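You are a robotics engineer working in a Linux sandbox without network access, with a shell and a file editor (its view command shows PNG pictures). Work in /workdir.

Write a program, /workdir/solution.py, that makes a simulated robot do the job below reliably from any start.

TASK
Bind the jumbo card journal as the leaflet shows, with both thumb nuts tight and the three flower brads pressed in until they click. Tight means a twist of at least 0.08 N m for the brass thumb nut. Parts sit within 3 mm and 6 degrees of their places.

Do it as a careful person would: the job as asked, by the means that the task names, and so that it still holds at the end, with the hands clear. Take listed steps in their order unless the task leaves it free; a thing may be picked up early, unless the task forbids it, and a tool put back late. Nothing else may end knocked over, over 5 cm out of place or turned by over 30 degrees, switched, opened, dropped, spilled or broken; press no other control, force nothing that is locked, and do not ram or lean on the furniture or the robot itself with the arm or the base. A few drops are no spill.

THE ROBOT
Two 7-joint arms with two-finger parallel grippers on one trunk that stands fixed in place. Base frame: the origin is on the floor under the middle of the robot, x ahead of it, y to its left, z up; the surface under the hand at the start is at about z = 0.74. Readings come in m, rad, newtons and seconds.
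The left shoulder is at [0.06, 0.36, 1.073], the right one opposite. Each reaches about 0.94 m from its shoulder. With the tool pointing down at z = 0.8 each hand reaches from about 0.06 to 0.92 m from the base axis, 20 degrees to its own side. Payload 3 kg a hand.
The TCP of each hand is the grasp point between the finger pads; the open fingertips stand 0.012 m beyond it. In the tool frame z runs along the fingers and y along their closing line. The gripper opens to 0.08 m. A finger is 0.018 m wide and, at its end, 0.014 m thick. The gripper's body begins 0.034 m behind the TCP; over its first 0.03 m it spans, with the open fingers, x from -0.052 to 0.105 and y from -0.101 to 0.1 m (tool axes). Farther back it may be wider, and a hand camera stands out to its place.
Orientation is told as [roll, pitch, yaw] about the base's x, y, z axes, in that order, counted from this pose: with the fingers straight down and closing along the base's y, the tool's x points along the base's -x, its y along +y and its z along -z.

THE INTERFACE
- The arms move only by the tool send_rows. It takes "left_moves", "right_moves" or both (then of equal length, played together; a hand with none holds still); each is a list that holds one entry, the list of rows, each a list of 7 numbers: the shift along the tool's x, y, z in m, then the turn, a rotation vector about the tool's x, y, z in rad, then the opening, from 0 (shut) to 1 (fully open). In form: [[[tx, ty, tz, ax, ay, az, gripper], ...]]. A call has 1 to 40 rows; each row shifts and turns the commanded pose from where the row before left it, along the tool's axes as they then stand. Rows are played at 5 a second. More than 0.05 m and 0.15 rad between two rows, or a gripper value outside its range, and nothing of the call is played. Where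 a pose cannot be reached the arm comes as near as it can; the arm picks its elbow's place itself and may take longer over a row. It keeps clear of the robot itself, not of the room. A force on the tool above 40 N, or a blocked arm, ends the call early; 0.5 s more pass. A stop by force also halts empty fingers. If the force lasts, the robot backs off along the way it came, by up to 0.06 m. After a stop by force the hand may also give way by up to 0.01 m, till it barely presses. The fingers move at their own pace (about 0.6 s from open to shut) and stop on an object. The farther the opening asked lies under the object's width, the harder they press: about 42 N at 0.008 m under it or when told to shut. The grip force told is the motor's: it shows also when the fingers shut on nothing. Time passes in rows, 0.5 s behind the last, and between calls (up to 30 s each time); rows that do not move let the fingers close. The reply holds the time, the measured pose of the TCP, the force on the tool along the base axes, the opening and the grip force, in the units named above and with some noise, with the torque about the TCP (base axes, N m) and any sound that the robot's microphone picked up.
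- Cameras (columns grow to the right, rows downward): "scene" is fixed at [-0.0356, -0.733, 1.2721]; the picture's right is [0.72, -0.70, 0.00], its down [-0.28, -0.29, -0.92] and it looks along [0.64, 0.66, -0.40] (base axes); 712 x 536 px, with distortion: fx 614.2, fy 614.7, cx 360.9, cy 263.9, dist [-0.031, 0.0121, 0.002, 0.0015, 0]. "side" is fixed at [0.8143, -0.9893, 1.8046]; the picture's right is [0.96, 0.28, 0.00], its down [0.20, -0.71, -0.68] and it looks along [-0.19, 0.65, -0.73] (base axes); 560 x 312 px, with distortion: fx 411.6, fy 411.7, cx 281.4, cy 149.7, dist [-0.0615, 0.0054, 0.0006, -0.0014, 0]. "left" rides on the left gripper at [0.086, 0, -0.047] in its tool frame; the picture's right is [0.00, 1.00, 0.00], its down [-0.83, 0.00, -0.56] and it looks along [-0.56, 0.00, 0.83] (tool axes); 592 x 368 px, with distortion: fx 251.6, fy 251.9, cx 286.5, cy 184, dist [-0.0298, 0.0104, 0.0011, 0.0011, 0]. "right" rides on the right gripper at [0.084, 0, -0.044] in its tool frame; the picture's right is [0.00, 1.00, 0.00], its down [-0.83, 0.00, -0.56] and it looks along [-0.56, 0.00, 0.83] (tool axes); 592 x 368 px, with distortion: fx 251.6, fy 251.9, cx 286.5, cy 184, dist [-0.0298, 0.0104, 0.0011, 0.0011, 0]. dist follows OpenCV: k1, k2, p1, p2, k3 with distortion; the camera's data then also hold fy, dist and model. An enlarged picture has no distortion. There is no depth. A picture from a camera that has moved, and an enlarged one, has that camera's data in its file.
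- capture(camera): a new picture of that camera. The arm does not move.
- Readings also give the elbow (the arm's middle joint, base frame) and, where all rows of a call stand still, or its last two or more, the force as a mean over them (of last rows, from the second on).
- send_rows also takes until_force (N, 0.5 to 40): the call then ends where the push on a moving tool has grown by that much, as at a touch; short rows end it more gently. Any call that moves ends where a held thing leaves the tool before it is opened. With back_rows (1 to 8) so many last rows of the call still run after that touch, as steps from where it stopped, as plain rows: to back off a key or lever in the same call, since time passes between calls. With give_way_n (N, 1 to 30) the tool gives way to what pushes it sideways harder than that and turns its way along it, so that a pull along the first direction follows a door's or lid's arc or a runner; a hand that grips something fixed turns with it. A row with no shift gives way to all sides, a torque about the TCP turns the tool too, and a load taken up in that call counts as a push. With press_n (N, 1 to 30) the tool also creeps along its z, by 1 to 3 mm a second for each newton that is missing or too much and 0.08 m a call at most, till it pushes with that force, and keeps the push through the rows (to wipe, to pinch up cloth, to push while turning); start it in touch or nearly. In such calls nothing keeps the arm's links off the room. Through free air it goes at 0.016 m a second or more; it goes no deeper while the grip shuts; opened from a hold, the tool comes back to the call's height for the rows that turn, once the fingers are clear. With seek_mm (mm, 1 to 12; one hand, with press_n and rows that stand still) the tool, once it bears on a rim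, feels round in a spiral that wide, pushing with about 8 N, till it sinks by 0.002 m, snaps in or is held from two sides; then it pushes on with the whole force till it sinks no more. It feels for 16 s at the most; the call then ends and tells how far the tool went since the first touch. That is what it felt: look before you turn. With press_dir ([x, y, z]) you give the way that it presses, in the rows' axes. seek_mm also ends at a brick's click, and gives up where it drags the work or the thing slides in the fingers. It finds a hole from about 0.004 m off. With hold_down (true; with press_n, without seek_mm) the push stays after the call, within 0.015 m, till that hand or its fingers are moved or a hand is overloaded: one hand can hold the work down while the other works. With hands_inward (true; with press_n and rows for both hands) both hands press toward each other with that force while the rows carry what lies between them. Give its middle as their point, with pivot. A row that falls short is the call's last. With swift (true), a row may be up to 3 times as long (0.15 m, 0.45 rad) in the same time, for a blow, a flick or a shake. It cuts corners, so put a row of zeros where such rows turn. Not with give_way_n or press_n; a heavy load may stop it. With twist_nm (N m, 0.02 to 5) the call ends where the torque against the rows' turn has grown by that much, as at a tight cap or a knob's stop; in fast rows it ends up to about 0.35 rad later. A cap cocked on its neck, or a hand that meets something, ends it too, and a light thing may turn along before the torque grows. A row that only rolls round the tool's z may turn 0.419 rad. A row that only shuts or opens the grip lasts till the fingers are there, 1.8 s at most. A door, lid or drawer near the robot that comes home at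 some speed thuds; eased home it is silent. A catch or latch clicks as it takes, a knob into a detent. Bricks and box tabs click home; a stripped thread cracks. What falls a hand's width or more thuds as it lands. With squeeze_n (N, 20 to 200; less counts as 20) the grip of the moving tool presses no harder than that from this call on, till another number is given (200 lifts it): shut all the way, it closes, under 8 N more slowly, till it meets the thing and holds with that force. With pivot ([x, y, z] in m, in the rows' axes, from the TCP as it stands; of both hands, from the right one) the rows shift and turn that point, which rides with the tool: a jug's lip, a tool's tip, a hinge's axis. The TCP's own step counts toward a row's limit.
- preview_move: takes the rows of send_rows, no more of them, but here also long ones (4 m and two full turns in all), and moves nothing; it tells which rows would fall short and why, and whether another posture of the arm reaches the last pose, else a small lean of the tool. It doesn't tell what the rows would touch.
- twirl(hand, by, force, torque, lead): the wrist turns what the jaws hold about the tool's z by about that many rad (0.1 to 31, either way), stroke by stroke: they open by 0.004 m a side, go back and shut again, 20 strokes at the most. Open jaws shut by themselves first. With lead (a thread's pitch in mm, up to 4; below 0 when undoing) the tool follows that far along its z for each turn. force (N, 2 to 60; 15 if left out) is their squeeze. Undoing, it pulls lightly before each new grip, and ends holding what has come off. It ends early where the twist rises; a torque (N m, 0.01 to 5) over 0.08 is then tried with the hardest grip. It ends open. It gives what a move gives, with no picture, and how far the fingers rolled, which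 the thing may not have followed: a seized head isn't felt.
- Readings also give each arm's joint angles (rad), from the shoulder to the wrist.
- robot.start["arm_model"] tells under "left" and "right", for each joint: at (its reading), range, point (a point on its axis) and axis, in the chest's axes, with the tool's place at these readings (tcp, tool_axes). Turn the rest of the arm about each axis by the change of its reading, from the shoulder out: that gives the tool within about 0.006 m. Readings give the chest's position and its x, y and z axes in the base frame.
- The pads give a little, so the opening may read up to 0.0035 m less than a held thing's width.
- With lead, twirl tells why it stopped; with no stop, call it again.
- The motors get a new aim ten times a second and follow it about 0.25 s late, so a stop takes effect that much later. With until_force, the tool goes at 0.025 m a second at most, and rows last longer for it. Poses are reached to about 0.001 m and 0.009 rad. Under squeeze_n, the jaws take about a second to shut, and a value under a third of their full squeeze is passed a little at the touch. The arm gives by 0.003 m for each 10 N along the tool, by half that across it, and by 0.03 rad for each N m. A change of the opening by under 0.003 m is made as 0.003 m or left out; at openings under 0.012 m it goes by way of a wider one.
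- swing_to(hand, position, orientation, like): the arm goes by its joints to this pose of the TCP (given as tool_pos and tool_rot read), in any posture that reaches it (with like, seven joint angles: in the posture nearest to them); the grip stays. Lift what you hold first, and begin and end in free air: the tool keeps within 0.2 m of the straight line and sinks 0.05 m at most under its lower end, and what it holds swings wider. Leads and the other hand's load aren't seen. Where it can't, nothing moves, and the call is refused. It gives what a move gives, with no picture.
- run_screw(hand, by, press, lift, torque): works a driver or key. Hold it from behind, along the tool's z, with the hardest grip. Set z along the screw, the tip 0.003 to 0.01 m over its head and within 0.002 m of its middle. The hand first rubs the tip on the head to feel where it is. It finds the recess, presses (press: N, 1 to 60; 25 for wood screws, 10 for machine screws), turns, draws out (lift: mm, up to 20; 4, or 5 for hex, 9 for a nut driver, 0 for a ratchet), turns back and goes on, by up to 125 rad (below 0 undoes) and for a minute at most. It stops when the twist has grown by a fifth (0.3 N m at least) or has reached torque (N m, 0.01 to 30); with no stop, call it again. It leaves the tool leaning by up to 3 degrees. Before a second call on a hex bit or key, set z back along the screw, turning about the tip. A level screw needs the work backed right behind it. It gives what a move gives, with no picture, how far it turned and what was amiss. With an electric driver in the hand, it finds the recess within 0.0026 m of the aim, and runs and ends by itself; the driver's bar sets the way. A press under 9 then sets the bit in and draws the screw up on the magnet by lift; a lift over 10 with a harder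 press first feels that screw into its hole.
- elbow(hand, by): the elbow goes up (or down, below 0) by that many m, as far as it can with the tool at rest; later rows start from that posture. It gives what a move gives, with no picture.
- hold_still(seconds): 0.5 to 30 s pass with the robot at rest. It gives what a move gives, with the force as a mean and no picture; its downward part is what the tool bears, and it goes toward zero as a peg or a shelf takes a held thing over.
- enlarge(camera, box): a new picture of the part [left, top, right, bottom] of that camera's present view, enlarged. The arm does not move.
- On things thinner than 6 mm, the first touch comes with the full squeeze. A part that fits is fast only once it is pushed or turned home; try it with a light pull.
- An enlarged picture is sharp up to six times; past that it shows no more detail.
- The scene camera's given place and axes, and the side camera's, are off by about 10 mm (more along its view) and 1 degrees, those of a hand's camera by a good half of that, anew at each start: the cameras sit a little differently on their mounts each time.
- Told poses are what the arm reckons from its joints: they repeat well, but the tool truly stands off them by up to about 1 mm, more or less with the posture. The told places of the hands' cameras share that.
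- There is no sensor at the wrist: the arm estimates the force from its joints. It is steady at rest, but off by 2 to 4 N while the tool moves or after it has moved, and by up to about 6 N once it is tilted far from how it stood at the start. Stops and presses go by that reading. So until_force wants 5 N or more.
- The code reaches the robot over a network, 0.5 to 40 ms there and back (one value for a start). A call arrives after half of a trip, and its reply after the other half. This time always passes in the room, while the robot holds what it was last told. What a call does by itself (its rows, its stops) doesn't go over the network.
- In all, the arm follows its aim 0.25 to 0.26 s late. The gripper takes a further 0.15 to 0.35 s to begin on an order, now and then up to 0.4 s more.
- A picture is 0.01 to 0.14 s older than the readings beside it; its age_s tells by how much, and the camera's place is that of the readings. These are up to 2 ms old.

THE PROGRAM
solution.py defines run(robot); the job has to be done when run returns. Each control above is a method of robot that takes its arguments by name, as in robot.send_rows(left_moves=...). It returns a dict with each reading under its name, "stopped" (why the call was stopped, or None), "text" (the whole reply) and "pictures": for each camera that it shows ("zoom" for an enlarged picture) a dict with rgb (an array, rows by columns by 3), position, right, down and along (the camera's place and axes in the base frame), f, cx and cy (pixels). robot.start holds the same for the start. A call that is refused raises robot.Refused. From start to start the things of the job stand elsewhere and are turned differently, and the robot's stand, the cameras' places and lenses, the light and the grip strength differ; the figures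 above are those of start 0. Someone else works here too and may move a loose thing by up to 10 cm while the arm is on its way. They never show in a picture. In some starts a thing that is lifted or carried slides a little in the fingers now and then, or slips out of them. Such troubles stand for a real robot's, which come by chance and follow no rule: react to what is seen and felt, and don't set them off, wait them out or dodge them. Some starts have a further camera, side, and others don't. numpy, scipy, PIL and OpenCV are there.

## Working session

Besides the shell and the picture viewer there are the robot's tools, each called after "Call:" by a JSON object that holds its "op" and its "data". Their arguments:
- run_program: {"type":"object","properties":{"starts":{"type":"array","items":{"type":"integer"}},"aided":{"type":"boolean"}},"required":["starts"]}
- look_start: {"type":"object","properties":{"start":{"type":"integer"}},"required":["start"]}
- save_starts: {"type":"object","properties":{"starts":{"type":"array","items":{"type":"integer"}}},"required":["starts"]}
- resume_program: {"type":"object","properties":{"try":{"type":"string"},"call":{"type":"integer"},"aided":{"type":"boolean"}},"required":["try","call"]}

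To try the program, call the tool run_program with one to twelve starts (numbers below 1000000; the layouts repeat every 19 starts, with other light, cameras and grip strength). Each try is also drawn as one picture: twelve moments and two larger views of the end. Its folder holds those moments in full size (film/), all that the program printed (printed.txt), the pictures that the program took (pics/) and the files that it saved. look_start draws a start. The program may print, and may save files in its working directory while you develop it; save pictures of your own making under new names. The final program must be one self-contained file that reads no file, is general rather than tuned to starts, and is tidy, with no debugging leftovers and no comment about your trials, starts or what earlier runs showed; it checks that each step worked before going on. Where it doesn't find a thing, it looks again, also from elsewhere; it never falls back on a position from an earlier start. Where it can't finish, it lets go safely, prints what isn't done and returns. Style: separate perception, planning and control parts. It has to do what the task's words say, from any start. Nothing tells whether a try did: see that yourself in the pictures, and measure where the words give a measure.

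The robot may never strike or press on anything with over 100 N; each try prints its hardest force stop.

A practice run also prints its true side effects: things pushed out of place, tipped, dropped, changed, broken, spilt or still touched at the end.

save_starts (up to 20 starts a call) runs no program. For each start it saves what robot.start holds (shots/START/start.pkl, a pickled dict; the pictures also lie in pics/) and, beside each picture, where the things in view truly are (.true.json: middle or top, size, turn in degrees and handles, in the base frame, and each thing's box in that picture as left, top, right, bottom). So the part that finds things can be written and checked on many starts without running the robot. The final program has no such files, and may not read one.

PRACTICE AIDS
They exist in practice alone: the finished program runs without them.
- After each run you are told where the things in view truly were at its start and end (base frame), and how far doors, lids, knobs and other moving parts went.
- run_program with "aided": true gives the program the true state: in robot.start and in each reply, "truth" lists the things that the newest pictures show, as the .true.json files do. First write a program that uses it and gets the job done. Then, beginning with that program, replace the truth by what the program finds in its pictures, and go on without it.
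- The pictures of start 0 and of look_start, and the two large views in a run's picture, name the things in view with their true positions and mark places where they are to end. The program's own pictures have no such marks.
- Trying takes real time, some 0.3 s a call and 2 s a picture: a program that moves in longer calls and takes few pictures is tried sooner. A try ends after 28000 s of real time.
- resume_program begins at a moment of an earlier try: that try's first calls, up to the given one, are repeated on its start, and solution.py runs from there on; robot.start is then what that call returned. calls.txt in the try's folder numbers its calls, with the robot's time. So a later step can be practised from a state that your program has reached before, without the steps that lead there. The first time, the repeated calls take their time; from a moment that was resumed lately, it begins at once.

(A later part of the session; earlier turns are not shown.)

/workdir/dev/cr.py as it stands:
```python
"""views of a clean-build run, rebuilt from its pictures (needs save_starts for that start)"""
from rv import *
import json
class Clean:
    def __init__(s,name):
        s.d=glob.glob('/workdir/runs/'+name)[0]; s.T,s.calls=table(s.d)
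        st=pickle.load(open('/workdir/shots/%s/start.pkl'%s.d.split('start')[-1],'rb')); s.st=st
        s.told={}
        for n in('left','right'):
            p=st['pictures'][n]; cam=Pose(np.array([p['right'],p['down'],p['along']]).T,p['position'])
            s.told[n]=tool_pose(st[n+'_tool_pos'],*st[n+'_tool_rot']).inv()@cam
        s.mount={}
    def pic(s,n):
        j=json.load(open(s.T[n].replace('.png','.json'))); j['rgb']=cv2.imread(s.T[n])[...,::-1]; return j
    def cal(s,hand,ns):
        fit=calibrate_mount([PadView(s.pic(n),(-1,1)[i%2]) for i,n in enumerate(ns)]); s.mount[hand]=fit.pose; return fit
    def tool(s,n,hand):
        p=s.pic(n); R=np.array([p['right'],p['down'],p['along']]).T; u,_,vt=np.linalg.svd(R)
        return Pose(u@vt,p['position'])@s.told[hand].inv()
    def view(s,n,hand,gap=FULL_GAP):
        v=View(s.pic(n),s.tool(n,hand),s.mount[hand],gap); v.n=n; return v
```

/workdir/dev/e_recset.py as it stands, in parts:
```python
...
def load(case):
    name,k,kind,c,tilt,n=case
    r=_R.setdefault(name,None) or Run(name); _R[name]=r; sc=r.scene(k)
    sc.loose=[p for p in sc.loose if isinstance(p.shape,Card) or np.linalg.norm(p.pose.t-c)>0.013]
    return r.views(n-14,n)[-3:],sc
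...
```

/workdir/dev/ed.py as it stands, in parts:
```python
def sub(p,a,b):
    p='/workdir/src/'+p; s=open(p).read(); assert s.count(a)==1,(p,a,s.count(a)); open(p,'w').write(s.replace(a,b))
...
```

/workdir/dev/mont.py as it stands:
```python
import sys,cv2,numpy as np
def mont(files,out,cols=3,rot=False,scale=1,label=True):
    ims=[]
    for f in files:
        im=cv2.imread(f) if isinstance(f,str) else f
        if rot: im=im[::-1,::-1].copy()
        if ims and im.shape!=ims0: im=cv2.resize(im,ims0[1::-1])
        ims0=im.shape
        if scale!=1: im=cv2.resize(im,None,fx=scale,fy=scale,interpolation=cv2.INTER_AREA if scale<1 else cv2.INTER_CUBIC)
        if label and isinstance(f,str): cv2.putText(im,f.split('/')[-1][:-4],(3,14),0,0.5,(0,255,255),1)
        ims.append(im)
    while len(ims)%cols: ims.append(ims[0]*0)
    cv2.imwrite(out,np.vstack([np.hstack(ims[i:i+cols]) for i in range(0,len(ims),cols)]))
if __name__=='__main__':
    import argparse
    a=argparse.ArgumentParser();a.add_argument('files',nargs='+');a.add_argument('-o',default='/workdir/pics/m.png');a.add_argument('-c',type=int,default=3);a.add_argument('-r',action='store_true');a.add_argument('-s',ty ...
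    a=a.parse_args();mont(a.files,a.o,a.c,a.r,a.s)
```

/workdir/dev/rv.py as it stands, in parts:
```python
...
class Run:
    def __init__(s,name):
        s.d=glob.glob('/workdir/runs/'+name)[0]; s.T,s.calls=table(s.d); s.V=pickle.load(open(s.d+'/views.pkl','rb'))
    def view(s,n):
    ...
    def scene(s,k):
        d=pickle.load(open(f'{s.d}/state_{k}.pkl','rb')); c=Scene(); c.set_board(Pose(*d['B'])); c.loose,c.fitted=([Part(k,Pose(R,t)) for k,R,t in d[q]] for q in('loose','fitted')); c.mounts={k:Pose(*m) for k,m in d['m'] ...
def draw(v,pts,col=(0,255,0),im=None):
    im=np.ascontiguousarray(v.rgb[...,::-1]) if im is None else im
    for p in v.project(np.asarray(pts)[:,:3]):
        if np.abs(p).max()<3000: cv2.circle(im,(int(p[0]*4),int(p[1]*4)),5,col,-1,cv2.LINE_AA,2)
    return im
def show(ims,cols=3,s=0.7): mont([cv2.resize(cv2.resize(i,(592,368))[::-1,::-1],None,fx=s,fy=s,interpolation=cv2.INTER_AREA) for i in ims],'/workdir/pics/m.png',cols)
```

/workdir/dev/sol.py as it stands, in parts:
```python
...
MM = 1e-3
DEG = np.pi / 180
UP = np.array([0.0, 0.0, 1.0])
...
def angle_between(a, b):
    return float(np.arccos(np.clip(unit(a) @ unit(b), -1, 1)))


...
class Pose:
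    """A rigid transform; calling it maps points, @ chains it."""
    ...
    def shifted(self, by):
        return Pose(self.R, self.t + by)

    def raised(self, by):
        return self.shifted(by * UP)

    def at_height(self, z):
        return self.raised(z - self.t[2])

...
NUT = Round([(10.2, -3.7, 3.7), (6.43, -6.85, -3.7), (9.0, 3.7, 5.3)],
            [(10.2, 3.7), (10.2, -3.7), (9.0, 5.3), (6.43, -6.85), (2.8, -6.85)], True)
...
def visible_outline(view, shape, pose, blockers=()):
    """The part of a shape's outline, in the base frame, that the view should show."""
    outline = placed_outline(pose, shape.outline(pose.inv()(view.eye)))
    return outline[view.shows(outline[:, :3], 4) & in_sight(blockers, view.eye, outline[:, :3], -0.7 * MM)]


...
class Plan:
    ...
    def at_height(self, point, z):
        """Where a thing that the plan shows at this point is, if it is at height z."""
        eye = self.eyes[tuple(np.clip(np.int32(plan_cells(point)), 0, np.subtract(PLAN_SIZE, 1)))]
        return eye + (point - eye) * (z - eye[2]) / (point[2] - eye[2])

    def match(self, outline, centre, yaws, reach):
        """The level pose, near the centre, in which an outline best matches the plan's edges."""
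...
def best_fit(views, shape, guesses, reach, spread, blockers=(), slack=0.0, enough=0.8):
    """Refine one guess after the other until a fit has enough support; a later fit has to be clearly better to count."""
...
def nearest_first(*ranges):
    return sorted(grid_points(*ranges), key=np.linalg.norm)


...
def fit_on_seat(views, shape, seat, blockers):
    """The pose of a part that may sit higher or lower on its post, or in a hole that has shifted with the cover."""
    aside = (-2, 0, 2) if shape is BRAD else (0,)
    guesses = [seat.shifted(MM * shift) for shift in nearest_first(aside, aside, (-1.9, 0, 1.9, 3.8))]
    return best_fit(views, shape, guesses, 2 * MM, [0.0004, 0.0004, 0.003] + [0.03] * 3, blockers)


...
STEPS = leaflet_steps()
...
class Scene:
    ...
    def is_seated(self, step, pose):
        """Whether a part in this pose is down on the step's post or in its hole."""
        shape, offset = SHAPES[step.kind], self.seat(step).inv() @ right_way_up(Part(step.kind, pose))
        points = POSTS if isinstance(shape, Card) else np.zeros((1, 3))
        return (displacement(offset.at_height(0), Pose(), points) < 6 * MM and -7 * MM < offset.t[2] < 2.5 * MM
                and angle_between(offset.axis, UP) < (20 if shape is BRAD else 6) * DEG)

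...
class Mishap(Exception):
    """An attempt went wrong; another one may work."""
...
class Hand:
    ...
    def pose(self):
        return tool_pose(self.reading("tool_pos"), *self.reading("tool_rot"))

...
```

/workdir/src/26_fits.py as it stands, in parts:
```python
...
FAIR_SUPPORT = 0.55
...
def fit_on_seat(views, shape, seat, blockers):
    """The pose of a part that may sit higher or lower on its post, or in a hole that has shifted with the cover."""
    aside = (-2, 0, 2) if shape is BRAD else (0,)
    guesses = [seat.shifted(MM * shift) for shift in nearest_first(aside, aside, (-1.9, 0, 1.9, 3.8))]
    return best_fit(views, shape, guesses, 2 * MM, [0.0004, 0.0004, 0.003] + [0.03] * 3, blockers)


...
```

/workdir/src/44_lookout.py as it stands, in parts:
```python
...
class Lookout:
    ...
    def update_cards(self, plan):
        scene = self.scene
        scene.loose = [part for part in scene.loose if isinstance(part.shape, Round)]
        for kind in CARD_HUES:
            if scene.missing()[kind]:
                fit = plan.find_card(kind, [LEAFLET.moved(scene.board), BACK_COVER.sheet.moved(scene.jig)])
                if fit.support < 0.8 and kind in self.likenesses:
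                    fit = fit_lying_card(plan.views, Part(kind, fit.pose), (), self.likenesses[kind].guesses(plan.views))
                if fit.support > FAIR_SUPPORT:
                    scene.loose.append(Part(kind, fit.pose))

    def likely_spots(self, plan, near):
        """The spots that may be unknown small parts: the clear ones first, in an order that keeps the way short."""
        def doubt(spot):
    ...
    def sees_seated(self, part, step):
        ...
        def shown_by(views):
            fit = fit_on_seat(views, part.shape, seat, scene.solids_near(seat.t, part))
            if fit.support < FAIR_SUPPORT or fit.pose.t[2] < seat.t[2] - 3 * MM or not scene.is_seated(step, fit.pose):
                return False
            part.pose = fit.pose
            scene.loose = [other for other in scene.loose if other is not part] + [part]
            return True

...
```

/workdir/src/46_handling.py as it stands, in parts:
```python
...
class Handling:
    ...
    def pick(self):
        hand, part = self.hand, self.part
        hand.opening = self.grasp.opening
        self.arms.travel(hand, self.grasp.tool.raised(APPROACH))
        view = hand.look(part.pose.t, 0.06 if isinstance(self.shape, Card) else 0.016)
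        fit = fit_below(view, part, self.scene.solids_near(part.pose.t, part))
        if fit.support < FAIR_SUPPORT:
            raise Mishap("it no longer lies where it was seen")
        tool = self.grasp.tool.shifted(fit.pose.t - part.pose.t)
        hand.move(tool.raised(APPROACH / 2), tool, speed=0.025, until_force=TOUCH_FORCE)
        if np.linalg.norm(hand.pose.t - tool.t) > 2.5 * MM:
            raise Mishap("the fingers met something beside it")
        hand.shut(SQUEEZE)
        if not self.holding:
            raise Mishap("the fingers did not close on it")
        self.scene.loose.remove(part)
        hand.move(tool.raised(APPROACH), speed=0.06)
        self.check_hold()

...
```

```bash
cd /workdir && cat > dev/e_212.py <<'EOF'
from cr import *
np.set_printoptions(precision=4,suppress=True,linewidth=150)
r=Clean('020_start212')
r.cal('right',[16,17,22,23])
ims=[]
for n in (855,862,867,871,900,909,918,927,937,942,951,978,1014):
    v=r.view(n,'right',0.029)
    xy=(0.7499,0.0130) if n<880 else (0.6784,0.0130)
    seat=Pose(t=np.r_[v.tool.t[:2],0.8200])
    f=fit_on_seat([v],NUT,seat,())
    print(n,v.tool.t,'->',f.pose.t,round(float(f.support),2),f.count)
    for z in (0.812,0.8135,0.815,0.8165,0.818,0.8195,0.821,0.8225):
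        g=best_fit([v],NUT,[seat.at_height(z)],2*MM,[0.0004,0.0004,0.003]+[0.03]*3)
        print('      ',z,g.pose.t,round(float(g.support),2),round(angle_between(g.pose.axis,UP)/DEG,1))
    if n in(867,909,918,927,937,1014): ims.append(draw(v,visible_outline(v,NUT,f.pose)))
show(ims)
EOF
dev/py dev/e_212.py
```

```text
855 [0.7486 0.013  0.8268] -> [0.7486 0.0133 0.8165] 0.88 105
       0.812 [0.7487 0.013  0.8123] 0.51 0.8
       0.8135 [0.7486 0.0129 0.8135] 0.61 1.3
       0.815 [0.7488 0.0132 0.8162] 0.56 5.5
       0.8165 [0.7485 0.0133 0.8165] 0.85 0.4
       0.818 [0.7485 0.0133 0.8165] 0.87 0.3
       0.8195 [0.7487 0.0128 0.8196] 0.48 2.7
       0.821 [0.7486 0.0129 0.8206] 0.48 0.4
       0.8225 [0.7486 0.0128 0.8227] 0.48 1.0
862 [0.7486 0.0133 0.824 ] -> [0.7486 0.0131 0.8225] 0.56 107
       0.812 [0.7488 0.0128 0.8123] 0.52 1.8
       0.8135 [0.7489 0.0131 0.8149] 0.73 2.4
       0.815 [0.7486 0.0131 0.8149] 0.93 0.3
       0.8165 [0.7486 0.0131 0.8149] 0.93 0.3
       0.818 [0.7489 0.0129 0.8179] 0.47 2.5
       0.8195 [0.7489 0.0129 0.8195] 0.42 0.8
       0.821 [0.7483 0.0138 0.8212] 0.43 1.6
       0.8225 [0.7485 0.0134 0.8229] 0.5 1.0
867 [0.749  0.0137 0.823 ] -> [0.7491 0.0136 0.8222] 0.56 108
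       0.812 [0.7491 0.013  0.8119] 0.6 3.2
       0.8135 [0.7492 0.0129 0.8144] 0.89 0.4
       0.815 [0.7492 0.0129 0.8144] 0.89 0.4
       0.8165 [0.749  0.0131 0.8151] 0.52 6.7
       0.818 [0.7492 0.0133 0.8178] 0.41 1.9
       0.8195 [0.7491 0.0135 0.82  ] 0.49 0.7
       0.821 [0.7489 0.0138 0.8209] 0.43 2.1
       0.8225 [0.7491 0.0135 0.8224] 0.55 0.8
871 [0.7501 0.014  0.8223] -> [0.7497 0.014  0.822 ] 0.37 106
       0.812 [0.7504 0.0139 0.8124] 0.57 1.4
       0.8135 [0.7504 0.0141 0.8142] 0.94 0.4
       0.815 [0.7504 0.0141 0.8142] 0.94 0.4
       0.8165 [0.75   0.0141 0.8149] 0.47 7.0
       0.818 [0.7504 0.0139 0.8179] 0.29 1.6
       0.8195 [0.7504 0.014  0.8193] 0.29 0.7
       0.821 [0.7497 0.014  0.8219] 0.37 1.7
       0.8225 [0.7497 0.0139 0.822 ] 0.35 1.1
900 [0.6774 0.0128 0.8576] -> [0.6771 0.013  0.8203] 0.88 102
       0.812 [0.6774 0.0127 0.812 ] 0.41 1.1
       0.8135 [0.6774 0.0129 0.8136] 0.48 1.5
       0.815 [0.6772 0.0133 0.8149] 0.44 1.7
       0.8165 [0.6772 0.0132 0.8171] 0.54 2.6
       0.818 [0.6776 0.0133 0.82  ] 0.69 6.8
       0.8195 [0.6771 0.013  0.8203] 0.89 0.9
       0.821 [0.6772 0.0131 0.8208] 0.8 1.9
       0.8225 [0.6776 0.0132 0.8214] 0.83 3.1
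909 [0.6775 0.0132 0.8274] -> [0.6771 0.0136 0.8165] 0.91 106
       0.812 [0.6772 0.0137 0.8121] 0.48 1.1
       0.8135 [0.6773 0.0135 0.8136] 0.48 1.2
       0.815 [0.6775 0.0137 0.8162] 0.61 6.1
       0.8165 [0.677  0.0136 0.8165] 0.9 0.2
       0.818 [0.6771 0.0136 0.8165] 0.92 0.3
       0.8195 [0.6774 0.0135 0.8192] 0.46 1.2
       0.821 [0.6773 0.0135 0.8213] 0.39 0.7
       0.8225 [0.6777 0.0128 0.8226] 0.41 0.9
918 [0.6777 0.0131 0.8276] -> [0.6777 0.0131 0.822 ] 0.46 107
       0.812 [0.6774 0.0135 0.8121] 0.55 0.1
       0.8135 [0.6774 0.0135 0.8145] 0.91 0.2
       0.815 [0.6774 0.0135 0.8145] 0.9 0.2
       0.8165 [0.6776 0.0133 0.8155] 0.44 3.2
       0.818 [0.6777 0.0134 0.8181] 0.39 2.1
       0.8195 [0.6776 0.0131 0.8195] 0.39 1.8
       0.821 [0.6775 0.0134 0.8217] 0.47 1.3
       0.8225 [0.6778 0.013  0.8225] 0.5 1.3
927 [0.6776 0.0133 0.8274] -> [0.6773 0.0134 0.8217] 0.58 107
       0.812 [0.6773 0.0136 0.8119] 0.52 1.4
       0.8135 [0.6774 0.0134 0.8145] 0.93 0.3
       0.815 [0.6774 0.0134 0.8145] 0.93 0.3
       0.8165 [0.6774 0.0136 0.8159] 0.44 2.7
       0.818 [0.6775 0.0136 0.8181] 0.42 3.1
       0.8195 [0.6775 0.0135 0.8196] 0.44 1.4
       0.821 [0.6774 0.0134 0.8218] 0.5 0.7
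       0.8225 [0.6775 0.0133 0.8224] 0.51 0.7
937 [0.6775 0.0143 0.8289] -> [0.6774 0.0141 0.8215] 0.37 106
       0.812 [0.6775 0.014  0.8136] 0.65 7.5
       0.8135 [0.6777 0.0141 0.8143] 0.91 0.3
       0.815 [0.6777 0.0141 0.8144] 0.92 0.3
       0.8165 [0.6773 0.0142 0.8145] 0.51 4.3
       0.818 [0.6774 0.0141 0.8173] 0.33 0.3
       0.8195 [0.6773 0.0141 0.8199] 0.31 1.1
       0.821 [0.6775 0.0142 0.8214] 0.34 1.1
       0.8225 [0.6774 0.0141 0.8216] 0.37 1.2
942 [0.6762 0.0135 0.8291] -> [0.6761 0.0134 0.8224] 0.48 105
       0.812 [0.6761 0.0137 0.8123] 0.54 1.7
       0.8135 [0.6764 0.0136 0.8151] 0.66 5.4
       0.815 [0.6762 0.0135 0.8153] 0.95 0.4
       0.8165 [0.6762 0.0135 0.8153] 0.96 0.4
       0.818 [0.6762 0.0134 0.818 ] 0.44 1.4
       0.8195 [0.6762 0.0134 0.8196] 0.39 0.9
       0.821 [0.6762 0.0133 0.8219] 0.36 1.7
       0.8225 [0.6761 0.0135 0.8226] 0.51 0.3
951 [0.6771 0.0125 0.8275] -> [0.6771 0.0123 0.8221] 0.51 105
       0.812 [0.6769 0.0131 0.8123] 0.57 0.3
       0.8135 [0.6768 0.0129 0.8145] 0.91 0.2
       0.815 [0.6768 0.0129 0.8145] 0.89 0.2
       0.8165 [0.677  0.0127 0.8156] 0.47 1.4
       0.818 [0.6772 0.0124 0.8183] 0.4 2.1
       0.8195 [0.6772 0.0125 0.8196] 0.38 0.7
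       0.821 [0.6772 0.0123 0.8216] 0.45 1.2
       0.8225 [0.677  0.0127 0.8226] 0.48 1.3
978 [0.6778 0.0131 0.833 ] -> [0.678  0.0132 0.8178] 0.42 102
       0.812 [0.6781 0.013  0.8124] 0.59 0.6
       0.8135 [0.6782 0.013  0.8148] 0.64 5.4
       0.815 [0.6779 0.0135 0.8149] 0.89 0.5
       0.8165 [0.6779 0.0135 0.8149] 0.89 0.5
       0.818 [0.678  0.0132 0.8178] 0.42 0.9
       0.8195 [0.678  0.0132 0.8192] 0.28 1.2
       0.821 [0.6778 0.0131 0.8215] 0.24 1.7
       0.8225 [0.6779 0.0131 0.823 ] 0.31 1.6
1014 [0.678  0.014  0.8294] -> [0.6779 0.0139 0.8172] 0.37 104
       0.812 [0.6782 0.0136 0.8131] 0.56 3.3
       0.8135 [0.6779 0.0141 0.8143] 0.89 0.4
       0.815 [0.6778 0.0142 0.8143] 0.89 0.4
       0.8165 [0.6779 0.0141 0.8144] 0.89 0.4
       0.818 [0.6779 0.0139 0.8172] 0.35 1.3
       0.8195 [0.678  0.014  0.8197] 0.27 0.3
       0.821 [0.678  0.0139 0.8218] 0.35 0.7
       0.8225 [0.678  0.0139 0.8224] 0.37 1.2
```

```bash
cd /workdir; cat dev/spy.py; grep -n -i -E "way_left|fit_on_seat" runs/019_start190/log.txt | tail -22 | cut -c1-200
```

```text
# ---- development logging
_T0=_time.time(); _R=[None]; _KEEP=[]
def _now(): r=_R[0]; return f"@{r.n} t{r.last.get('time_s',0):.0f} w{(_time.time()-_T0)/60:.1f}"
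def _ang(p): return (tool_angles(p)/DEG).round().astype(int)
def _tilt(p): return round(angle_between(p.axis,UP)/DEG,1)
def _wrap(owner,name,before=None,after=None):
    f=owner[name] if isinstance(owner,dict) else getattr(owner,name)
    def g(*a,**k):
        if before: before(*a,**k)
        r=f(*a,**k)
        if after: after(r,*a,**k)
        return r
    if isinstance(owner,dict): owner[name]=g
    else: setattr(owner,name,g)
_G=globals(); _VIEWS={}
def _v(r,v,picture,tool,mount,gap): v.n=_R[0].n; _VIEWS[v.n]=(v.f,v.centre,tool.R,tool.t,mount.R,mount.t,gap)
_wrap(View,'__init__',after=_v)
def _f(fit): return f's{fit.support:.2f}/{fit.count} @{_R[0].n}'
_wrap(_G,'calibrate_mount',after=lambda r,v:L('mount',mm(r.pose.t),_f(r)))
_wrap(_G,'recognise',after=lambda r,v,c,b:L(' found',r and r.kind,(r.pose.t if r else c).round(3),r and _tilt(r.pose),'@%d'%_R[0].n))
_wrap(Plan,'find_card',after=lambda r,p,k,h:L(' card',k,r.pose.t.round(3),round(r.pose.yaw/DEG),_tilt(r.pose),_f(r)))
_wrap(_G,'fit_lying_card',after=lambda r,v,p,b,*a:L('  lying',mm(r.pose.t-p.pose.t),_tilt(r.pose),_f(r)))
_wrap(_G,'fit_below',after=lambda r,v,p,b:L('  below',mm(r.pose.t-p.pose.t),_f(r)))
_wrap(_G,'fit_in_hand',after=lambda r,v,s,h:L('  inhand',mm(r.pose.t),'d',mm(r.pose.t-h.t),(h.R@rotation_between(h,r.pose)/DEG).round(1),_f(r)))
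_wrap(_G,'fit_landmark',after=lambda r,v,s,p,b:L('  mark',mm(r.pose.t-p),_f(r)))
_wrap(_G,'fit_on_seat',after=lambda r,v,s,p,b:L('  seat',mm(r.pose.t-p.t),'z',round(r.pose.t[2]*1e3,1),_tilt(r.pose),_f(r)))
_wrap(Lookout,'survey',before=lambda s,st:L('SURVEY',_now()))
_wrap(Handling,'lower',after=lambda r,s,p:L('  lower',r,mm(s.hand.pose.t-p[-1].t),s.hand.reading('contact_force'),'gap',round(s.hand.gap*1e3,1)))
_wrap(Hand,'shut',after=lambda r,h,q:L('  shut',round(h.gap*1e3,1),mm(h.pose.t-h.aim.t)))
_wrap(Hand,'wind',after=lambda r,h,*a:L('  wind',_now(),mm(h.pose.t-h.aim.t)))
_wrap(Hand,'move',after=lambda r,h,*a,**k:k.get('until_force',0)>20 and L('  press',mm(h.pose.t-a[-1].t),h.push))
_wrap(Job,'carry_out',before=lambda j,st,t:L(' try',t.part.pose.t.round(3),_tilt(t.part.pose),'LR'[t.grasp.side<0],'final' if t.final else 'stage',_ang(t.grasp.tool),_ang(t.place),f'c{t.cost:.1f}',_now()))
def _save(j,name):
    P=lambda ps:[(p.kind,p.pose.R,p.pose.t) for p in ps]; s=j.scene
    pickle.dump(dict(n=_R[0].n,m={k:(h.mount.R,h.mount.t) for k,h in j.arms.hands.items()},B=(s.board.R,s.board.t),loose=P(s.loose),fitted=P(s.fitted)),open(name,'wb')); pickle.dump(_VIEWS,open('views.pkl','wb'))
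def _load(j,name):
    d=pickle.load(open(name,'rb')); s=j.scene; s.set_board(Pose(*d['B'])); s.loose,s.fitted=([Part(k,Pose(R,t)) for k,R,t in d[q]] for q in('loose','fitted'))
    for k,h in j.arms.hands.items(): h.mount=Pose(*d['m'][k])
def _step(j,st): n=len(j.scene.fitted); _save(j,f'state_{n}.pkl'); L('STEP',n,st.kind,_now())
_wrap(Job,'do_step',before=_step)
_H=[None]
_wrap(Hand,'send',before=lambda h,*a,**k:_H.__setitem__(0,h))
_wrap(Job,'square_up',before=lambda j:(_save(j,'state_20.pkl'),L('SQUARE',_now())))
_wrap(_G,'straighten_cover',before=lambda a,s,t:L('  straighten',mm(s.t-t.t),(s.yaw-t.yaw)/DEG,_now()))
_wrap(Likeness,'guesses',after=lambda r,l,v:L('  guesses',len(r),r and r[0].t.round(3),r and _tilt(r[0])))
def _mishap(s,*a): L('  MISHAP',*a,_now(),*([mm(h.pose.t-h.aim.t),h.reading('contact_force'),h.reading('joint angles')] if (h:=_H[0]) and ('met' in a[0] or 'arrive' in a[0] or 'stopped' in a[0]) else [])); Exception.__init__(s,*a)
Mishap.__init__=_mishap
_run=run
def run(robot):
    _R[0]=Spy(robot)
    try: _run(_R[0])
    except Exception: L('CRASH',traceback.format_exc()); print('CRASH')
    L('END',_now()); pickle.dump(_VIEWS,open('views.pkl','wb'))
```

```bash
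cd /workdir && awk '/STEP 15/,/STEP 17/' runs/019_start190/log.txt | grep -v wind | cut -c1-150 | head -50
```

```text
STEP 15 nut @773 t791 w18.4
 try [0.813, -0.364, 0.757] 0.3 R final [0, 0, 15] [0, 0, 30] c0.6 @773 t791 w18.4
  mark [0.7, 0.01, 0.31] s0.85/144 @783
  below [0.06, -0.18, 0.04] s0.96/101 @786
  shut 19.8 [0.21, 0.37, 0.68]
  inhand [-0.89, -0.23, 7.55] d [-0.89, -0.23, 0.8] [-0.1, 0.0, 0.0] s0.92/85 @793
  inhand [-0.52, -0.18, 7.41] d [0.37, 0.05, -0.15] [0.0, 0.1, -0.0] s0.95/86 @795
  lower True [0.48, -0.57, 0.93] [1.4, 0.4, -0.5] gap 19.8
  lower True [-0.02, 0.03, 0.63] [1.8, 0.7, -0.9] gap 19.8
  seat [-0.07, -0.14, -0.46] z 818.5 0.1 s0.92/101 @800
  seat [-0.15, -0.29, 0.84] z 819.3 0.5 s0.93/101 @804
  seat [-0.28, -0.02, -2.79] z 816.5 0.3 s0.89/106 @813
  seat [-0.3, -0.02, -1.59] z 815.0 0.2 s0.89/106 @820
  seat [-0.2, -0.26, -0.62] z 814.3 0.2 s0.88/106 @825
   # 827 twirl {'hand': 'right', 'by': 9.42477796076938, 'lead': 0.8, 'torque': 0.2} {'stopped': 'the twist at the wrist rose to the torque asked for'
  seat [0.46, 0.19, -0.25] z 814.1 0.2 s0.91/107 @829
STEP 16 nut @829 t913 w35.0
 try [0.7, -0.369, 0.757] 0.4 R final [0, 0, 45] [0, 0, 30] c0.2 @829 t913 w35.0
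  mark [0.64, -0.18, 0.62] s0.87/144 @838
  below [0.48, -0.01, -0.25] s0.97/101 @841
  shut 19.8 [-0.61, -0.09, 0.8]
  inhand [-0.56, -0.16, 7.3] d [-0.56, -0.16, 0.55] [0.1, -0.2, -0.0] s0.95/84 @848
  inhand [-0.77, -0.2, 7.37] d [-0.22, -0.04, 0.07] [0.2, -0.2, -0.0] s0.95/83 @850
  lower True [-0.43, 0.02, 1.25] [2.1, 1.1, 1.5] gap 19.8
  lower True [-0.53, 0.12, -0.25] [0.2, 0.3, 0.2] gap 19.1
  seat [-0.21, 0.45, -0.22] z 819.1 0.2 s0.87/101 @855
  seat [0.13, -0.22, 0.26] z 819.3 0.6 s0.90/101 @859
  seat [-0.02, -0.81, -2.58] z 816.7 0.5 s0.94/108 @868
  seat [0.01, -0.72, -2.16] z 814.6 0.5 s0.87/108 @876
   # 878 twirl {'hand': 'right', 'by': 9.42477796076938, 'lead': 0.8, 'torque': 0.2} {'stopped': 'the twist at the wrist rose to the torque asked for'
  seat [-0.29, -0.22, -0.25] z 814.3 0.3 s0.84/107 @880
STEP 17 brad @880 t1033 w47.9
```

```bash
cd /workdir && cat > dev/e_nuts.py <<'EOF'
"""refit every logged nut look with guesses over the whole thread; also bare posts (should give low support)"""
from rv import *
import re,sys
def over(v,base,enough):
    guesses=[base.raised(MM*z[0]) for z in nearest_first(np.arange(-6.5,6.6,1.3))]
    return best_fit([v],NUT,guesses,2*MM,[0.0004,0.0004,0.003]+[0.03]*3,(),enough=enough)
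for d in sorted(glob.glob('/workdir/runs/'+sys.argv[1])):
    name=d.split('/')[-1]
    try: r=Run(name)
    except Exception as e: continue
    step=None; out=[]
    for l in open(d+'/log.txt'):
        if l.startswith('STEP'): step=int(l.split()[1]); out.append('|') if step in(15,16) else 0
        if step not in(15,16): continue
        m=re.match(r'\s+seat .* z ([\d.]+) [\d.]+ s([\d.]+)/\d+ @(\d+)',l)
        k=re.match(r'\s+mark .*@(\d+)',l)
        if m or k:
            seat=r.scene(step).seat(STEPS[step])
        if k:
            off=np.array(eval(l[l.index('['):l.index(']')+1]))*MM
            f=over(r.view(int(k[1])),seat.shifted(off),0.85); out.append(f'bare{f.support:.2f}')
        if m:
            f=over(r.view(int(m[3])),seat.shifted(off),0.85)
            dz=f.pose.t[2]*1e3-float(m[1])
            out.append(f'{f.pose.t[2]*1e3-800:.1f}/{f.support:.2f}'+(f'(was {float(m[1])-800:.1f}/{m[2]})' if abs(dz)>0.5 else ''))
    print(name,*out,flush=True)
EOF
(timeout 560 dev/py dev/e_nuts.py '019*' > /tmp/n19.txt &  timeout 560 dev/py dev/e_nuts.py '017*' > /tmp/n17.txt; wait); cat /tmp/n19.txt /tmp/n17.txt
```

```text
019_start190 | bare0.34 18.5/0.92 19.4/0.92 16.6/0.89 15.0/0.88 14.4/0.88 14.1/0.91 | bare0.26 19.1/0.87 19.3/0.90 16.7/0.94 14.6/0.85 14.5/0.82
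019_start191 | bare0.34 18.8/0.89 19.3/0.89 16.3/0.91 14.6/0.94 14.4/0.88 | bare0.11 18.8/0.91 19.5/0.90 16.5/0.88 14.6/0.94 14.3/0.88
019_start192 | bare0.18 19.1/0.88 19.1/0.97 16.3/0.96 14.6/0.89 14.5/0.88 | bare0.16 18.5/0.90 19.9/0.90 16.4/0.91 14.7/0.85 14.3/0.89
019_start193 | bare0.40 17.9/0.88 18.5/0.94 15.4/0.83 14.7/0.89 14.4/0.91 13.5/0.84 | bare0.28 18.3/0.95 18.5/0.93 15.5/0.91 14.4/0.84 14.1/0.78
019_start194 | bare0.34 18.7/0.89 19.3/0.96 16.7/0.96 14.3/0.93 14.7/0.94 | bare0.34 19.1/0.96 19.5/0.93 17.1/0.90 14.8/0.95 14.6/0.93
019_start195 | bare0.36 19.7/0.95 19.5/0.93 16.8/0.93 14.6/0.93 14.1/0.96 | bare0.23 19.9/0.88 19.7/0.91 16.5/0.94 15.0/0.92 14.8/0.91 14.8/0.88
019_start196 | bare0.33 19.2/0.85 19.6/0.96 16.6/0.95 14.5/0.94 14.9/0.92 | bare0.34 19.2/0.86 19.5/0.93 16.3/0.94 15.0/0.92 14.4/0.92 14.7/0.90
019_start197 | bare0.11 18.9/0.95 19.1/0.98 16.1/0.90 14.8/0.89 14.3/0.86 | bare0.35 18.6/0.91 19.5/0.90 16.3/0.90 14.8/0.86 14.3/0.89
019_start198 | bare0.35 19.3/0.87 19.0/0.91 16.4/0.92 14.8/0.89 14.7/0.95 | bare0.45 bare0.42 19.4/0.91 19.6/0.93 16.6/0.93 14.7/0.94 14.6/0.92
019_start199 | bare0.38 19.4/0.91 19.6/0.92 16.7/0.93 14.7/0.97 14.9/0.93 | bare0.37 19.4/0.90 19.8/0.91 17.1/0.94 15.0/0.96 14.8/0.92
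019_start200 | bare0.46 18.8/0.92 19.1/0.92 16.0/0.92 14.4/0.90 14.8/0.95 | bare0.43 18.3/0.91 18.8/0.92 16.1/0.88 14.5/0.94 13.8/0.94
019_start202 | bare0.46 19.1/0.94 19.1/0.90 16.5/0.90 14.9/0.93 14.6/0.94 | bare0.25 19.1/0.93 19.7/0.88 16.5/0.90 15.0/0.90 14.4/0.91 14.4/0.88
017_start39 | bare0.28 18.3/0.94 19.1/0.90 16.2/0.88 14.7/0.94 13.7/0.87 | bare0.10 bare0.10 18.6/0.87 18.9/0.95 15.6/0.92 14.6/0.90 14.1/0.92
017_start41 | bare0.32 19.0/0.93 19.0/0.94 15.9/0.95 15.1/0.93 14.2/0.90 14.6/0.85 | bare0.17 18.9/0.90 19.4/0.95 16.1/0.88 14.7/0.92 14.3/0.88
017_start42 | bare0.32 18.9/0.94 19.2/0.94 16.4/0.90 14.7/0.92 14.3/0.96 | bare0.30 19.0/0.94 19.3/0.90 16.5/0.89 14.5/0.93 14.5/0.91
017_start43 | bare0.37 bare0.29 19.1/0.90 19.3/0.91 16.3/0.94 14.5/0.95 14.2/0.94 | bare0.31 18.4/0.89 19.0/0.94 15.9/0.94 15.0/0.94 14.2/0.90 13.9/0.93
017_start46 | bare0.28 18.7/0.94 18.6/0.90 15.8/0.87 14.8/0.92 13.9/0.87 | bare0.26 18.2/0.89 19.0/0.94 15.7/0.95 14.7/0.92 13.9/0.92
017_start47 | bare0.29 19.1/0.92 19.5/0.91 16.7/0.91 14.6/0.90 14.5/0.94 | bare0.31 19.5/0.92 19.3/0.94 16.4/0.91 14.8/0.92 14.7/0.86
017_start50 | bare0.37 bare0.04 bare0.26 bare0.04 bare0.01 bare0.00 bare0.13 bare0.25 bare0.00 bare0.00 bare0.01 bare0.40 bare0.09
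017_start51 | bare0.30 19.1/0.93 19.4/0.94 16.7/0.94 14.2/0.93 14.1/0.94 | bare0.33 18.8/0.87 20.3/0.85 16.7/0.97 15.0/0.90 14.6/0.93
017_start56 | bare0.41 18.3/0.89 18.5/0.92 15.7/0.89 14.4/0.89 13.5/0.91 | bare0.32 bare0.32 18.4/0.90 18.7/0.90 15.6/0.91 14.6/0.90 13.6/0.94
017_start57 | bare0.32 bare0.01 bare0.08 bare0.07 bare0.06 bare0.09 bare0.06 bare0.05 bare0.10 bare0.08 bare0.08 bare0.07 bare0.05 bare0.08
017_start64 | bare0.09 19.0/0.90 19.3/0.97 16.2/0.91 14.7/0.86 14.8/0.91 | bare0.14 18.7/0.92 19.7/0.94 16.6/0.92 15.0/0.87 14.3/0.93 14.3/0.90
017_start73 | bare0.12 19.3/0.89 19.0/0.87 16.4/0.90 14.8/0.89 14.3/0.94 | bare0.07 19.1/0.90 19.2/0.91 16.3/0.87 14.4/0.92 14.5/0.91
```

```bash
cd /workdir && cp -r src src_020 && cat > /tmp/e1.py <<'EOF'
from ed import *
sub('26_fits.py','''    guesses = [seat.shifted(MM * shift) for shift in nearest_first(aside, aside, (-1.9, 0, 1.9, 3.8))]
    return best_fit(views, shape, guesses, 2 * MM, [0.0004, 0.0004, 0.003] + [0.03] * 3, blockers)
''','''    rises = 1.3 * np.arange(-5, 6) if shape is NUT else 1.9 * np.arange(-1, 3)
    guesses = [seat.shifted(MM * shift) for shift in nearest_first(aside, aside, rises)]
    return best_fit(views, shape, guesses, 2 * MM, [0.0004, 0.0004, 0.003] + [0.03] * 3, blockers,
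                    enough=0.85 if shape is NUT else 0.8)
''')
sub('46_handling.py','''        if fit.support > FAIR_SUPPORT:
            self.nut.pose = self.end.at_height(fit.pose.t[2])
        elif fit.support < 0.3:
            raise Mishap("it is no longer on its post")
''','''        if fit.support < FAIR_SUPPORT:
            raise Mishap("it is not seen on its post")
        self.nut.pose = self.end.at_height(fit.pose.t[2])
''')
sub('44_lookout.py','''            if fit.support < FAIR_SUPPORT or fit.pose.t[2] < seat.t[2] - 3 * MM or not scene.is_seated(step, fit.pose):
''','''            too_low = part.shape is not NUT and fit.pose.t[2] < seat.t[2] - 3 * MM
            if fit.support < FAIR_SUPPORT or too_low or not scene.is_seated(step, fit.pose):
''')
EOF
dev/py /tmp/e1.py && dev/build.sh
cat runs/020_start208/printed.txt; python3 -c "
import json;d=json.load(open('shots/208/pics/000_scene.true.json'))
for t in (d if isinstance(d,list) else d.get('things',d)): print(t['name'],t.get('centre'),t.get('yaw'),t.get('tilt'))"; cat src/22_survey.py src/24_parts.py
```

```text
Stopped (brown bead: it is not found where a hand can take it). Not done: brown bead, front cover, nut, nut, brad, brad, brad.
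brown spacer bead [0.839, -0.104, 0.754] -83.0 0
brown spacer bead [0.603, -0.217, 0.754] -3.0 0
green fern page [0.643, 0.115, 0.755] -90.0 0
white spacer bead [0.81, -0.041, 0.754] -38.0 0
white spacer bead [0.599, -0.043, 0.754] -48.0 0
pink aster page [0.823, 0.282, 0.755] -164.0 0
brown spacer bead [0.824, -0.373, 0.754] 53.0 0
brown spacer bead [0.555, 0.183, 0.744] 125.0 0
yellow daisy page [0.59, 0.314, 0.755] -90.0 0
white spacer bead [0.702, -0.202, 0.754] -2.0 0
white spacer bead [0.457, -0.168, 0.744] -125.0 0
blue finch page [0.787, 0.115, 0.755] -90.0 0
brown spacer bead [0.627, -0.28, 0.754] -104.0 0
brown spacer bead [0.516, -0.185, 0.744] -63.0 0
front cover [0.787, -0.18, 0.764] -90.0 0
brass thumb nut [0.706, -0.275, 0.757] 172.0 0
# ----------------------------------------------------------------------------
# Perception: the whole table from above
# ----------------------------------------------------------------------------

PLAN_CORNER = np.array([0.26, -0.70])
PLAN_SIZE = (800, 1400)
PLAN_Z = BOARD_Z + 0.002
OVERHEAD = np.array([0.6, 0.0, 3.0])
DIRECTIONS = 8


def plan_cells(points):
    """Row and column of points in the plan, which has a cell for each square millimetre of the table."""
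    return (np.asarray(points)[..., :2] - PLAN_CORNER) / MM


def plan_point(cell, z=PLAN_Z):
    return np.r_[PLAN_CORNER + MM * np.asarray(cell), z]


def peak(image):
    return np.array(np.unravel_index(np.argmax(image), image.shape))


def edge_maps(colours, full_contrast):
    """For each direction of the normal, counted from the columns' axis, how clear an edge each pixel shows (0 to 1)."""
    across, down = (cv2.Scharr(colours, cv2.CV_32F, dx, 1 - dx) / 16 for dx in (1, 0))
    xx, xy, yy = (np.einsum("ijk,ijk->ij", a, b) for a, b in ((across, across), (across, down), (down, down)))
    clear = np.clip(1.25 * np.sqrt(xx + yy) / full_contrast - 0.25, 0, 1) / (xx + yy + 1e-9) ** 4
    normals = np.float32([(np.cos(a), np.sin(a)) for a in np.arange(DIRECTIONS) * np.pi / DIRECTIONS])
    return np.array([clear * np.square(np.square(c * c * xx + 2 * c * s * xy + s * s * yy)) for c, s in normals])


def widened(maps, width):
    return np.array([cv2.dilate(layer, cv2.getStructuringElement(cv2.MORPH_ELLIPSE, (width, width))) for layer in maps])


def direction_of(normals):
    return np.round(np.arctan2(normals[:, 1], normals[:, 0]) * DIRECTIONS / np.pi).astype(int) % DIRECTIONS


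def shifted_matches(maps, cells, normals, reach):
    """How well edges (cells as row and column, normals as column and row) match the maps, for each shift within reach."""
    windows = np.lib.stride_tricks.sliding_window_view(maps, (2 * reach + 1,) * 2, axis=(1, 2))
    rows, columns = np.clip(np.round(cells).astype(int) - reach, 0, np.array(windows.shape[1:3]) - 1).T
    return windows[direction_of(normals), rows, columns].mean(0)


def rectified(views):
    """Log colours of the plan against the table's grey, from views that share an eye, and which cells they show."""
    cells = np.float32([(300, 500), (300, 900), (600, 500), (600, 900)])
    total, weights = np.zeros(PLAN_SIZE + (3,), np.float32), np.zeros(PLAN_SIZE, np.float32)
    for view in views:
        usable = np.pad(np.ones(np.subtract(view.rgb.shape[:2], 2), np.uint8), 1)
        for finger in view.fingers:
            cv2.fillConvexPoly(usable, cv2.convexHull(np.int32(view.project(finger.surface(1.0)))), 0)
        feather = np.clip(cv2.distanceTransform(usable, cv2.DIST_L1, 3) - 2, 0, 40)
        pixels = np.float32(view.project([plan_point(cell) for cell in cells]))
        warp = cv2.getPerspectiveTransform(pixels, cells[:, ::-1].copy())
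        weight = cv2.warpPerspective(feather, warp, PLAN_SIZE[::-1])
        total += weight[..., None] * cv2.warpPerspective(np.log(view.smooth + 8), warp, PLAN_SIZE[::-1])
        weights += weight
    colours, shown = total / np.maximum(weights, 1e-6)[..., None], weights > 0
    samples = colours[::4, ::4][shown[::4, ::4]]
    warmth = samples[:, 0] - samples[:, 2]
    return colours - np.median(samples[np.abs(warmth - np.percentile(warmth, 25)) < 0.08], axis=0), shown


def roundness(maps):
    """For each cell, how fully it is enclosed by edges at the distance of a small part's rim."""
    maps = widened(maps, 3)
    angles = np.arange(2 * DIRECTIONS) * np.pi / DIRECTIONS
    rings = [sum(np.roll(maps[k % DIRECTIONS], (-round(radius * np.sin(a)), -round(radius * np.cos(a))), (0, 1))
                 for k, a in enumerate(angles)) for radius in (6, 7.5, 9, 11)]
    return cv2.GaussianBlur(np.max(rings, axis=0) / len(angles), (0, 0), 0.7)


class Plan:
    """The table from above, put together from groups of views; each cell comes from the eye most nearly over it."""

    def __init__(self, groups):
        self.views = [view for views in groups for view in views]
        self.colours = np.zeros(PLAN_SIZE + (3,), np.float32)
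        self.edges = np.zeros((DIRECTIONS,) + PLAN_SIZE, np.float32)
        self.roundness = np.zeros(PLAN_SIZE, np.float32)
        self.eyes = np.full(PLAN_SIZE + (3,), OVERHEAD, np.float32)
        nearest = np.full(PLAN_SIZE, np.inf)
        rows, columns = np.indices(PLAN_SIZE, sparse=True)
        for views in groups:
            colours, shown = rectified(views)
            row, column = plan_cells(views[0].eye)
            distance = np.hypot(rows - row, columns - column)
            taken = (distance < nearest) & (cv2.erode(np.uint8(shown), np.ones((25, 25))) > 0)
            edges = edge_maps(colours, 0.22)
            np.copyto(nearest, distance, where=taken)
            np.copyto(self.colours, colours, where=taken[..., None])
            np.copyto(self.eyes, views[0].eye, where=taken[..., None])
            np.copyto(self.edges, edges, where=taken)
            np.copyto(self.roundness, roundness(edges), where=taken)
        self.edges = widened(self.edges, 3)

    def views_of(self, points):
        return [view for view in self.views if view.in_frame(view.project(points)).any()]

    def at_height(self, point, z):
        """Where a thing that the plan shows at this point is, if it is at height z."""
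        eye = self.eyes[tuple(np.clip(np.int32(plan_cells(point)), 0, np.subtract(PLAN_SIZE, 1)))]
        return eye + (point - eye) * (z - eye[2]) / (point[2] - eye[2])

    def match(self, outline, centre, yaws, reach):
        """The level pose, near the centre, in which an outline best matches the plan's edges."""
        found = []
        for yaw in yaws:
            placed = placed_outline(flat_pose(centre, yaw), outline)
            matches = shifted_matches(self.edges, plan_cells(placed), placed[:, 3:5] * (1, -1), reach)
            found.append((matches.max(), flat_pose(centre + MM * np.r_[peak(matches) - reach, 0], yaw)))
        return max(found, key=lambda item: item[0])[1]

    def find_board(self):
        warmth = np.clip((self.colours[::4, ::4, 0] - self.colours[::4, ::4, 2] - 0.2) / 0.1, -1, 1)
        found = []
        for yaw in np.arange(-60, 61, 3) * DEG:
            template = np.zeros((211, 211), np.float32)
            corners = BOARD.moved(flat_pose((0, 0, 0), yaw)).surface(1.0)
            cv2.fillConvexPoly(template, cv2.convexHull(np.int32(105.5 + corners[:, 1::-1] / (4 * MM))), 1)
            cover = cv2.filter2D(warmth, -1, template, borderType=cv2.BORDER_CONSTANT)
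            found.append((cover.max(), yaw, plan_point(4 * peak(cover), BOARD_Z)))
        _, yaw, centre = max(found, key=lambda item: item[0])
        outline = np.vstack([rectangle_edge(-150, 150, -370, 370, 0, 60),
                             rectangle_edge(-73.5, 73.5, -62.5, 62.5, 0, 30)])
        return self.match(outline, centre, yaw + np.arange(-4, 4.1, 0.2) * DEG, 25)

    def find_card(self, kind, hiding):
        """The fit of a page or of the front cover; what lies under the hiding solids is left out."""
        shape = SHAPES[kind]
        hue = self.colours[::4, ::4, ::2] - self.colours[::4, ::4, 1:2]
        alike = np.float32(np.linalg.norm(hue - CARD_HUES[kind], axis=-1) < 0.4 * np.linalg.norm(CARD_HUES[kind]))
        cells = np.argwhere(alike)
        points = np.column_stack([PLAN_CORNER + 4 * MM * cells, np.full(len(cells), BOARD_Z)])
        alike[tuple(cells.T)] = in_sight(hiding, OVERHEAD, points, 0.01)
        share = cv2.GaussianBlur(alike, (0, 0), 10)
        fits = []
        for _ in range(3):
            cell = peak(share)
            cv2.circle(share, (int(cell[1]), int(cell[0])), 15, 0, -1)
            pose = self.match(shape.marks[shape.marks[:, 2] == 0], plan_point(4 * cell), np.arange(0, 360, 2) * DEG, 45)
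            views = self.views_of(pose(shape.points))
            for z in PLAN_Z + MM * np.array([0, 8, -10, -5]):
                fit = Fit(Pose(pose.R, self.at_height(pose.t, z)), 0, 0)
                for reach in (5 * MM, 3 * MM):
                    fit = refine(views, shape, fit.pose, reach, [0.01] * 3 + [0.15] * 3, slack=MM)
                if fit.support > 0.8:
                    return fit
                fits.append(fit)
        return max(fits, key=lambda fit: fit.support)

    def find_spots(self, solids):
        """Places on the solids that look like small parts, each with its roundness."""
        rest, spots = self.roundness.copy(), []
        heights = np.arange(0.83, TABLE_Z, -MM)
        while rest.max() > 0.5:
            cell = peak(rest)
            ray = np.array([self.at_height(plan_point(cell), z) for z in heights])
            landed = clearance(solids, ray[:, None] - 7 * MM * UP, MM) <= 0
            if landed.any():
                spots.append((ray[np.argmax(landed)], float(rest.max())))
            cv2.circle(rest, (int(cell[1]), int(cell[0])), 13, 0, -1)
        return spots


# ----------------------------------------------------------------------------
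# Perception: small parts from close by
# ----------------------------------------------------------------------------

PATCH_SCALE = 1.5 / MM
PATCH_HALF = 60
LEAST_RECOGNITION = 0.6


def spread_axes(spacing):
    """Directions all over the sphere, straight up first."""
    return [turn(azimuth * UP) @ (np.sin(tilt), 0, np.cos(tilt))
            for tilt in np.linspace(0, np.pi, round(np.pi / spacing) + 1)
            for azimuth in np.linspace(0, 2 * np.pi, max(round(2 * np.pi * np.sin(tilt) / spacing), 1), endpoint=False)]


class Patch:
    """The edges that a view shows round a point, at a coarse scale, for trying a shape at many shifts at once."""

    def __init__(self, view, centre, shifts):
        self.view, self.middle = view, view.project(centre)
        self.zoom = PATCH_SCALE / view.scale_at(centre)
        pixels = self.middle + (np.indices((2 * PATCH_HALF + 1,) * 2).T - PATCH_HALF) / self.zoom
        blurred = cv2.GaussianBlur(view.smooth, (0, 0), 0.4 / self.zoom)
        colours = cv2.remap(blurred, np.float32(pixels), None, cv2.INTER_LINEAR, borderMode=cv2.BORDER_REPLICATE)
        edges = edge_maps(np.log(colours + 15), 0.3)
        edges = 0.5 * (edges + widened(edges, 3))
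        self.edges = edges - np.array([cv2.GaussianBlur(layer, (0, 0), 5) for layer in edges])
        cells = np.round((view.project(centre + shifts) - self.middle) * self.zoom).astype(int)
        self.reach = min(np.abs(cells).max(), PATCH_HALF - 20)
        self.columns, self.rows = (np.clip(cells, -self.reach, self.reach) + self.reach).T

    def matches(self, shape, pose):
        """The number of outline points that lie on edges at each shift, and the number tried."""
        outline = placed_outline(pose, shape.outline(pose.inv()(self.view.eye)))
        pixels, normals = self.view.project_outline(outline)
        cells = ((pixels - self.middle) * self.zoom + PATCH_HALF)[:, ::-1]
        _, apart = np.unique(np.column_stack([cells // 2, direction_of(normals)]), axis=0, return_index=True)
        matches = shifted_matches(self.edges, cells[apart], normals[apart], self.reach)
        return len(apart) * matches[self.rows, self.columns], len(apart)


def visible_skin(view, shape, pose):
    return in_sight(shape.solids, pose.inv()(view.eye), shape.skin) & view.shows(pose(shape.skin))


def skin_colours(view, shape, pose):
    """The colours on the visible surface of a turned part, and whether each should be brass."""
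    seen = visible_skin(view, shape, pose)
    return view.colours(pose(0.9 * shape.skin))[seen], shape.brass[seen]


def colour_mismatch(views, shape, pose):
    """The share of the surface, glare aside, that is brass where it should not be or the other way round."""
    colours, expected = map(np.concatenate, zip(*(skin_colours(view, shape, pose) for view in views)))
    brass = colours[:, 1] + 8 > 2.15 * (colours[:, 2] + 8)
    return ((brass != expected) & (colours[:, 1] < 245)).sum() / max(len(colours), 1)


def print_share(views, shape, pose):
    """The share of the surface, away from the outline, that shows edges as a printed card does."""
    busy = []
    for view in views:
        scale, skin = view.scale_at(pose.t), visible_skin(view, shape, pose)
        outline = view.project(pose(shape.outline(pose.inv()(view.eye))[:, :3]))
        pixels = view.project(pose(shape.skin[skin]))
        pixels = pixels[np.linalg.norm(pixels[:, None] - outline, axis=-1).min(1) > 1.2 * MM * scale]
        if len(pixels):
            colours = np.log(view.sample(pixels[:, None] + 0.4 * MM * scale * grid_points((-1, 0, 1), (-1, 0, 1))) + 15)
            busy.extend(np.ptp(colours, axis=1).max(1) > 0.25)
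    return np.mean(busy) if busy else 0.0


def implausibility(views, shape, pose, blockers):
    """How much speaks against a fit: wrong colours, print on a plain bead, or a pose that is sunk into something."""
    sunk = -clearance(blockers, pose(shape.points), 0.0)
    printed = print_share(views, shape, pose) if shape is BEAD else 0.0
    return 0.5 * colour_mismatch(views, shape, pose) + max(printed - 0.15, 0) + max(sunk - 3 * MM, 0) / (10 * MM)


def search_round(patches, shape, centre, shifts, axes, blockers, keep):
    """The best fit of a turned part among the given directions of its axis and shifts from the centre."""
    views = [patch.view for patch in patches]
    fits = []
    for axis in axes:
        pose = Pose(frame_about(axis), centre)
        hits, counts = zip(*(patch.matches(shape, pose) for patch in patches))
        share = sum(hits) / sum(counts)
        fits.append(Fit(pose.shifted(shifts[share.argmax()]), share.max(), sum(counts)))

    def judged(fits):
        fits = [fit._replace(support=fit.support * min(fit.count / (30 * len(views)), 1)
                             - implausibility(views, shape, fit.pose, blockers)) for fit in fits]
        return sorted(fits, key=lambda fit: -fit.support)

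    fits = judged(sorted(fits, key=lambda fit: -fit.support)[:4 * keep])
    for count in (keep, 2):
        fits = judged([refine(views, shape, fit.pose, 1.5 * MM, [0.002] * 3 + [0.2] * 3, blockers, 0.5 * MM)
                       for fit in fits[:count]])
    return fits[0]


def kind_of(views, shape, pose):
    if shape is not BEAD:
        return "nut" if shape is NUT else "brad"
    brightness = np.concatenate([skin_colours(view, shape, pose)[0][:, 1] / np.median(view.smooth[::8, ::8, 1])
                                 for view in views])
    return "white bead" if np.percentile(brightness, 65) > 0.85 else "brown bead"


def recognise(views, centre, blockers):
    """The bead, nut or brad that the views show near the centre, if any."""
    shifts = MM * grid_points(np.arange(-11, 12), np.arange(-11, 12), np.arange(-12, 13))
    shifts = shifts[clearance(blockers, (centre + shifts)[:, None], 2 * MM) > MM]
    if len(shifts) == 0:
        return None
    patches = [Patch(view, centre, shifts) for view in views]
    found = []
    for axes, keep, convincing in (([UP], 1, 0.85), (spread_axes(12 * DEG), 10, LEAST_RECOGNITION)):
        for shape in (BEAD, BRAD, NUT):
            tried = [axis for axis in axes if axis[2] > -0.11 or not shape.reversible]
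            found.append((search_round(patches, shape, centre, shifts, tried, blockers, keep), shape))
        fit, shape = max(found, key=lambda item: item[0].support)
        if fit.support > convincing:
            return Part(kind_of(views, shape, fit.pose), fit.pose)
    return None
```

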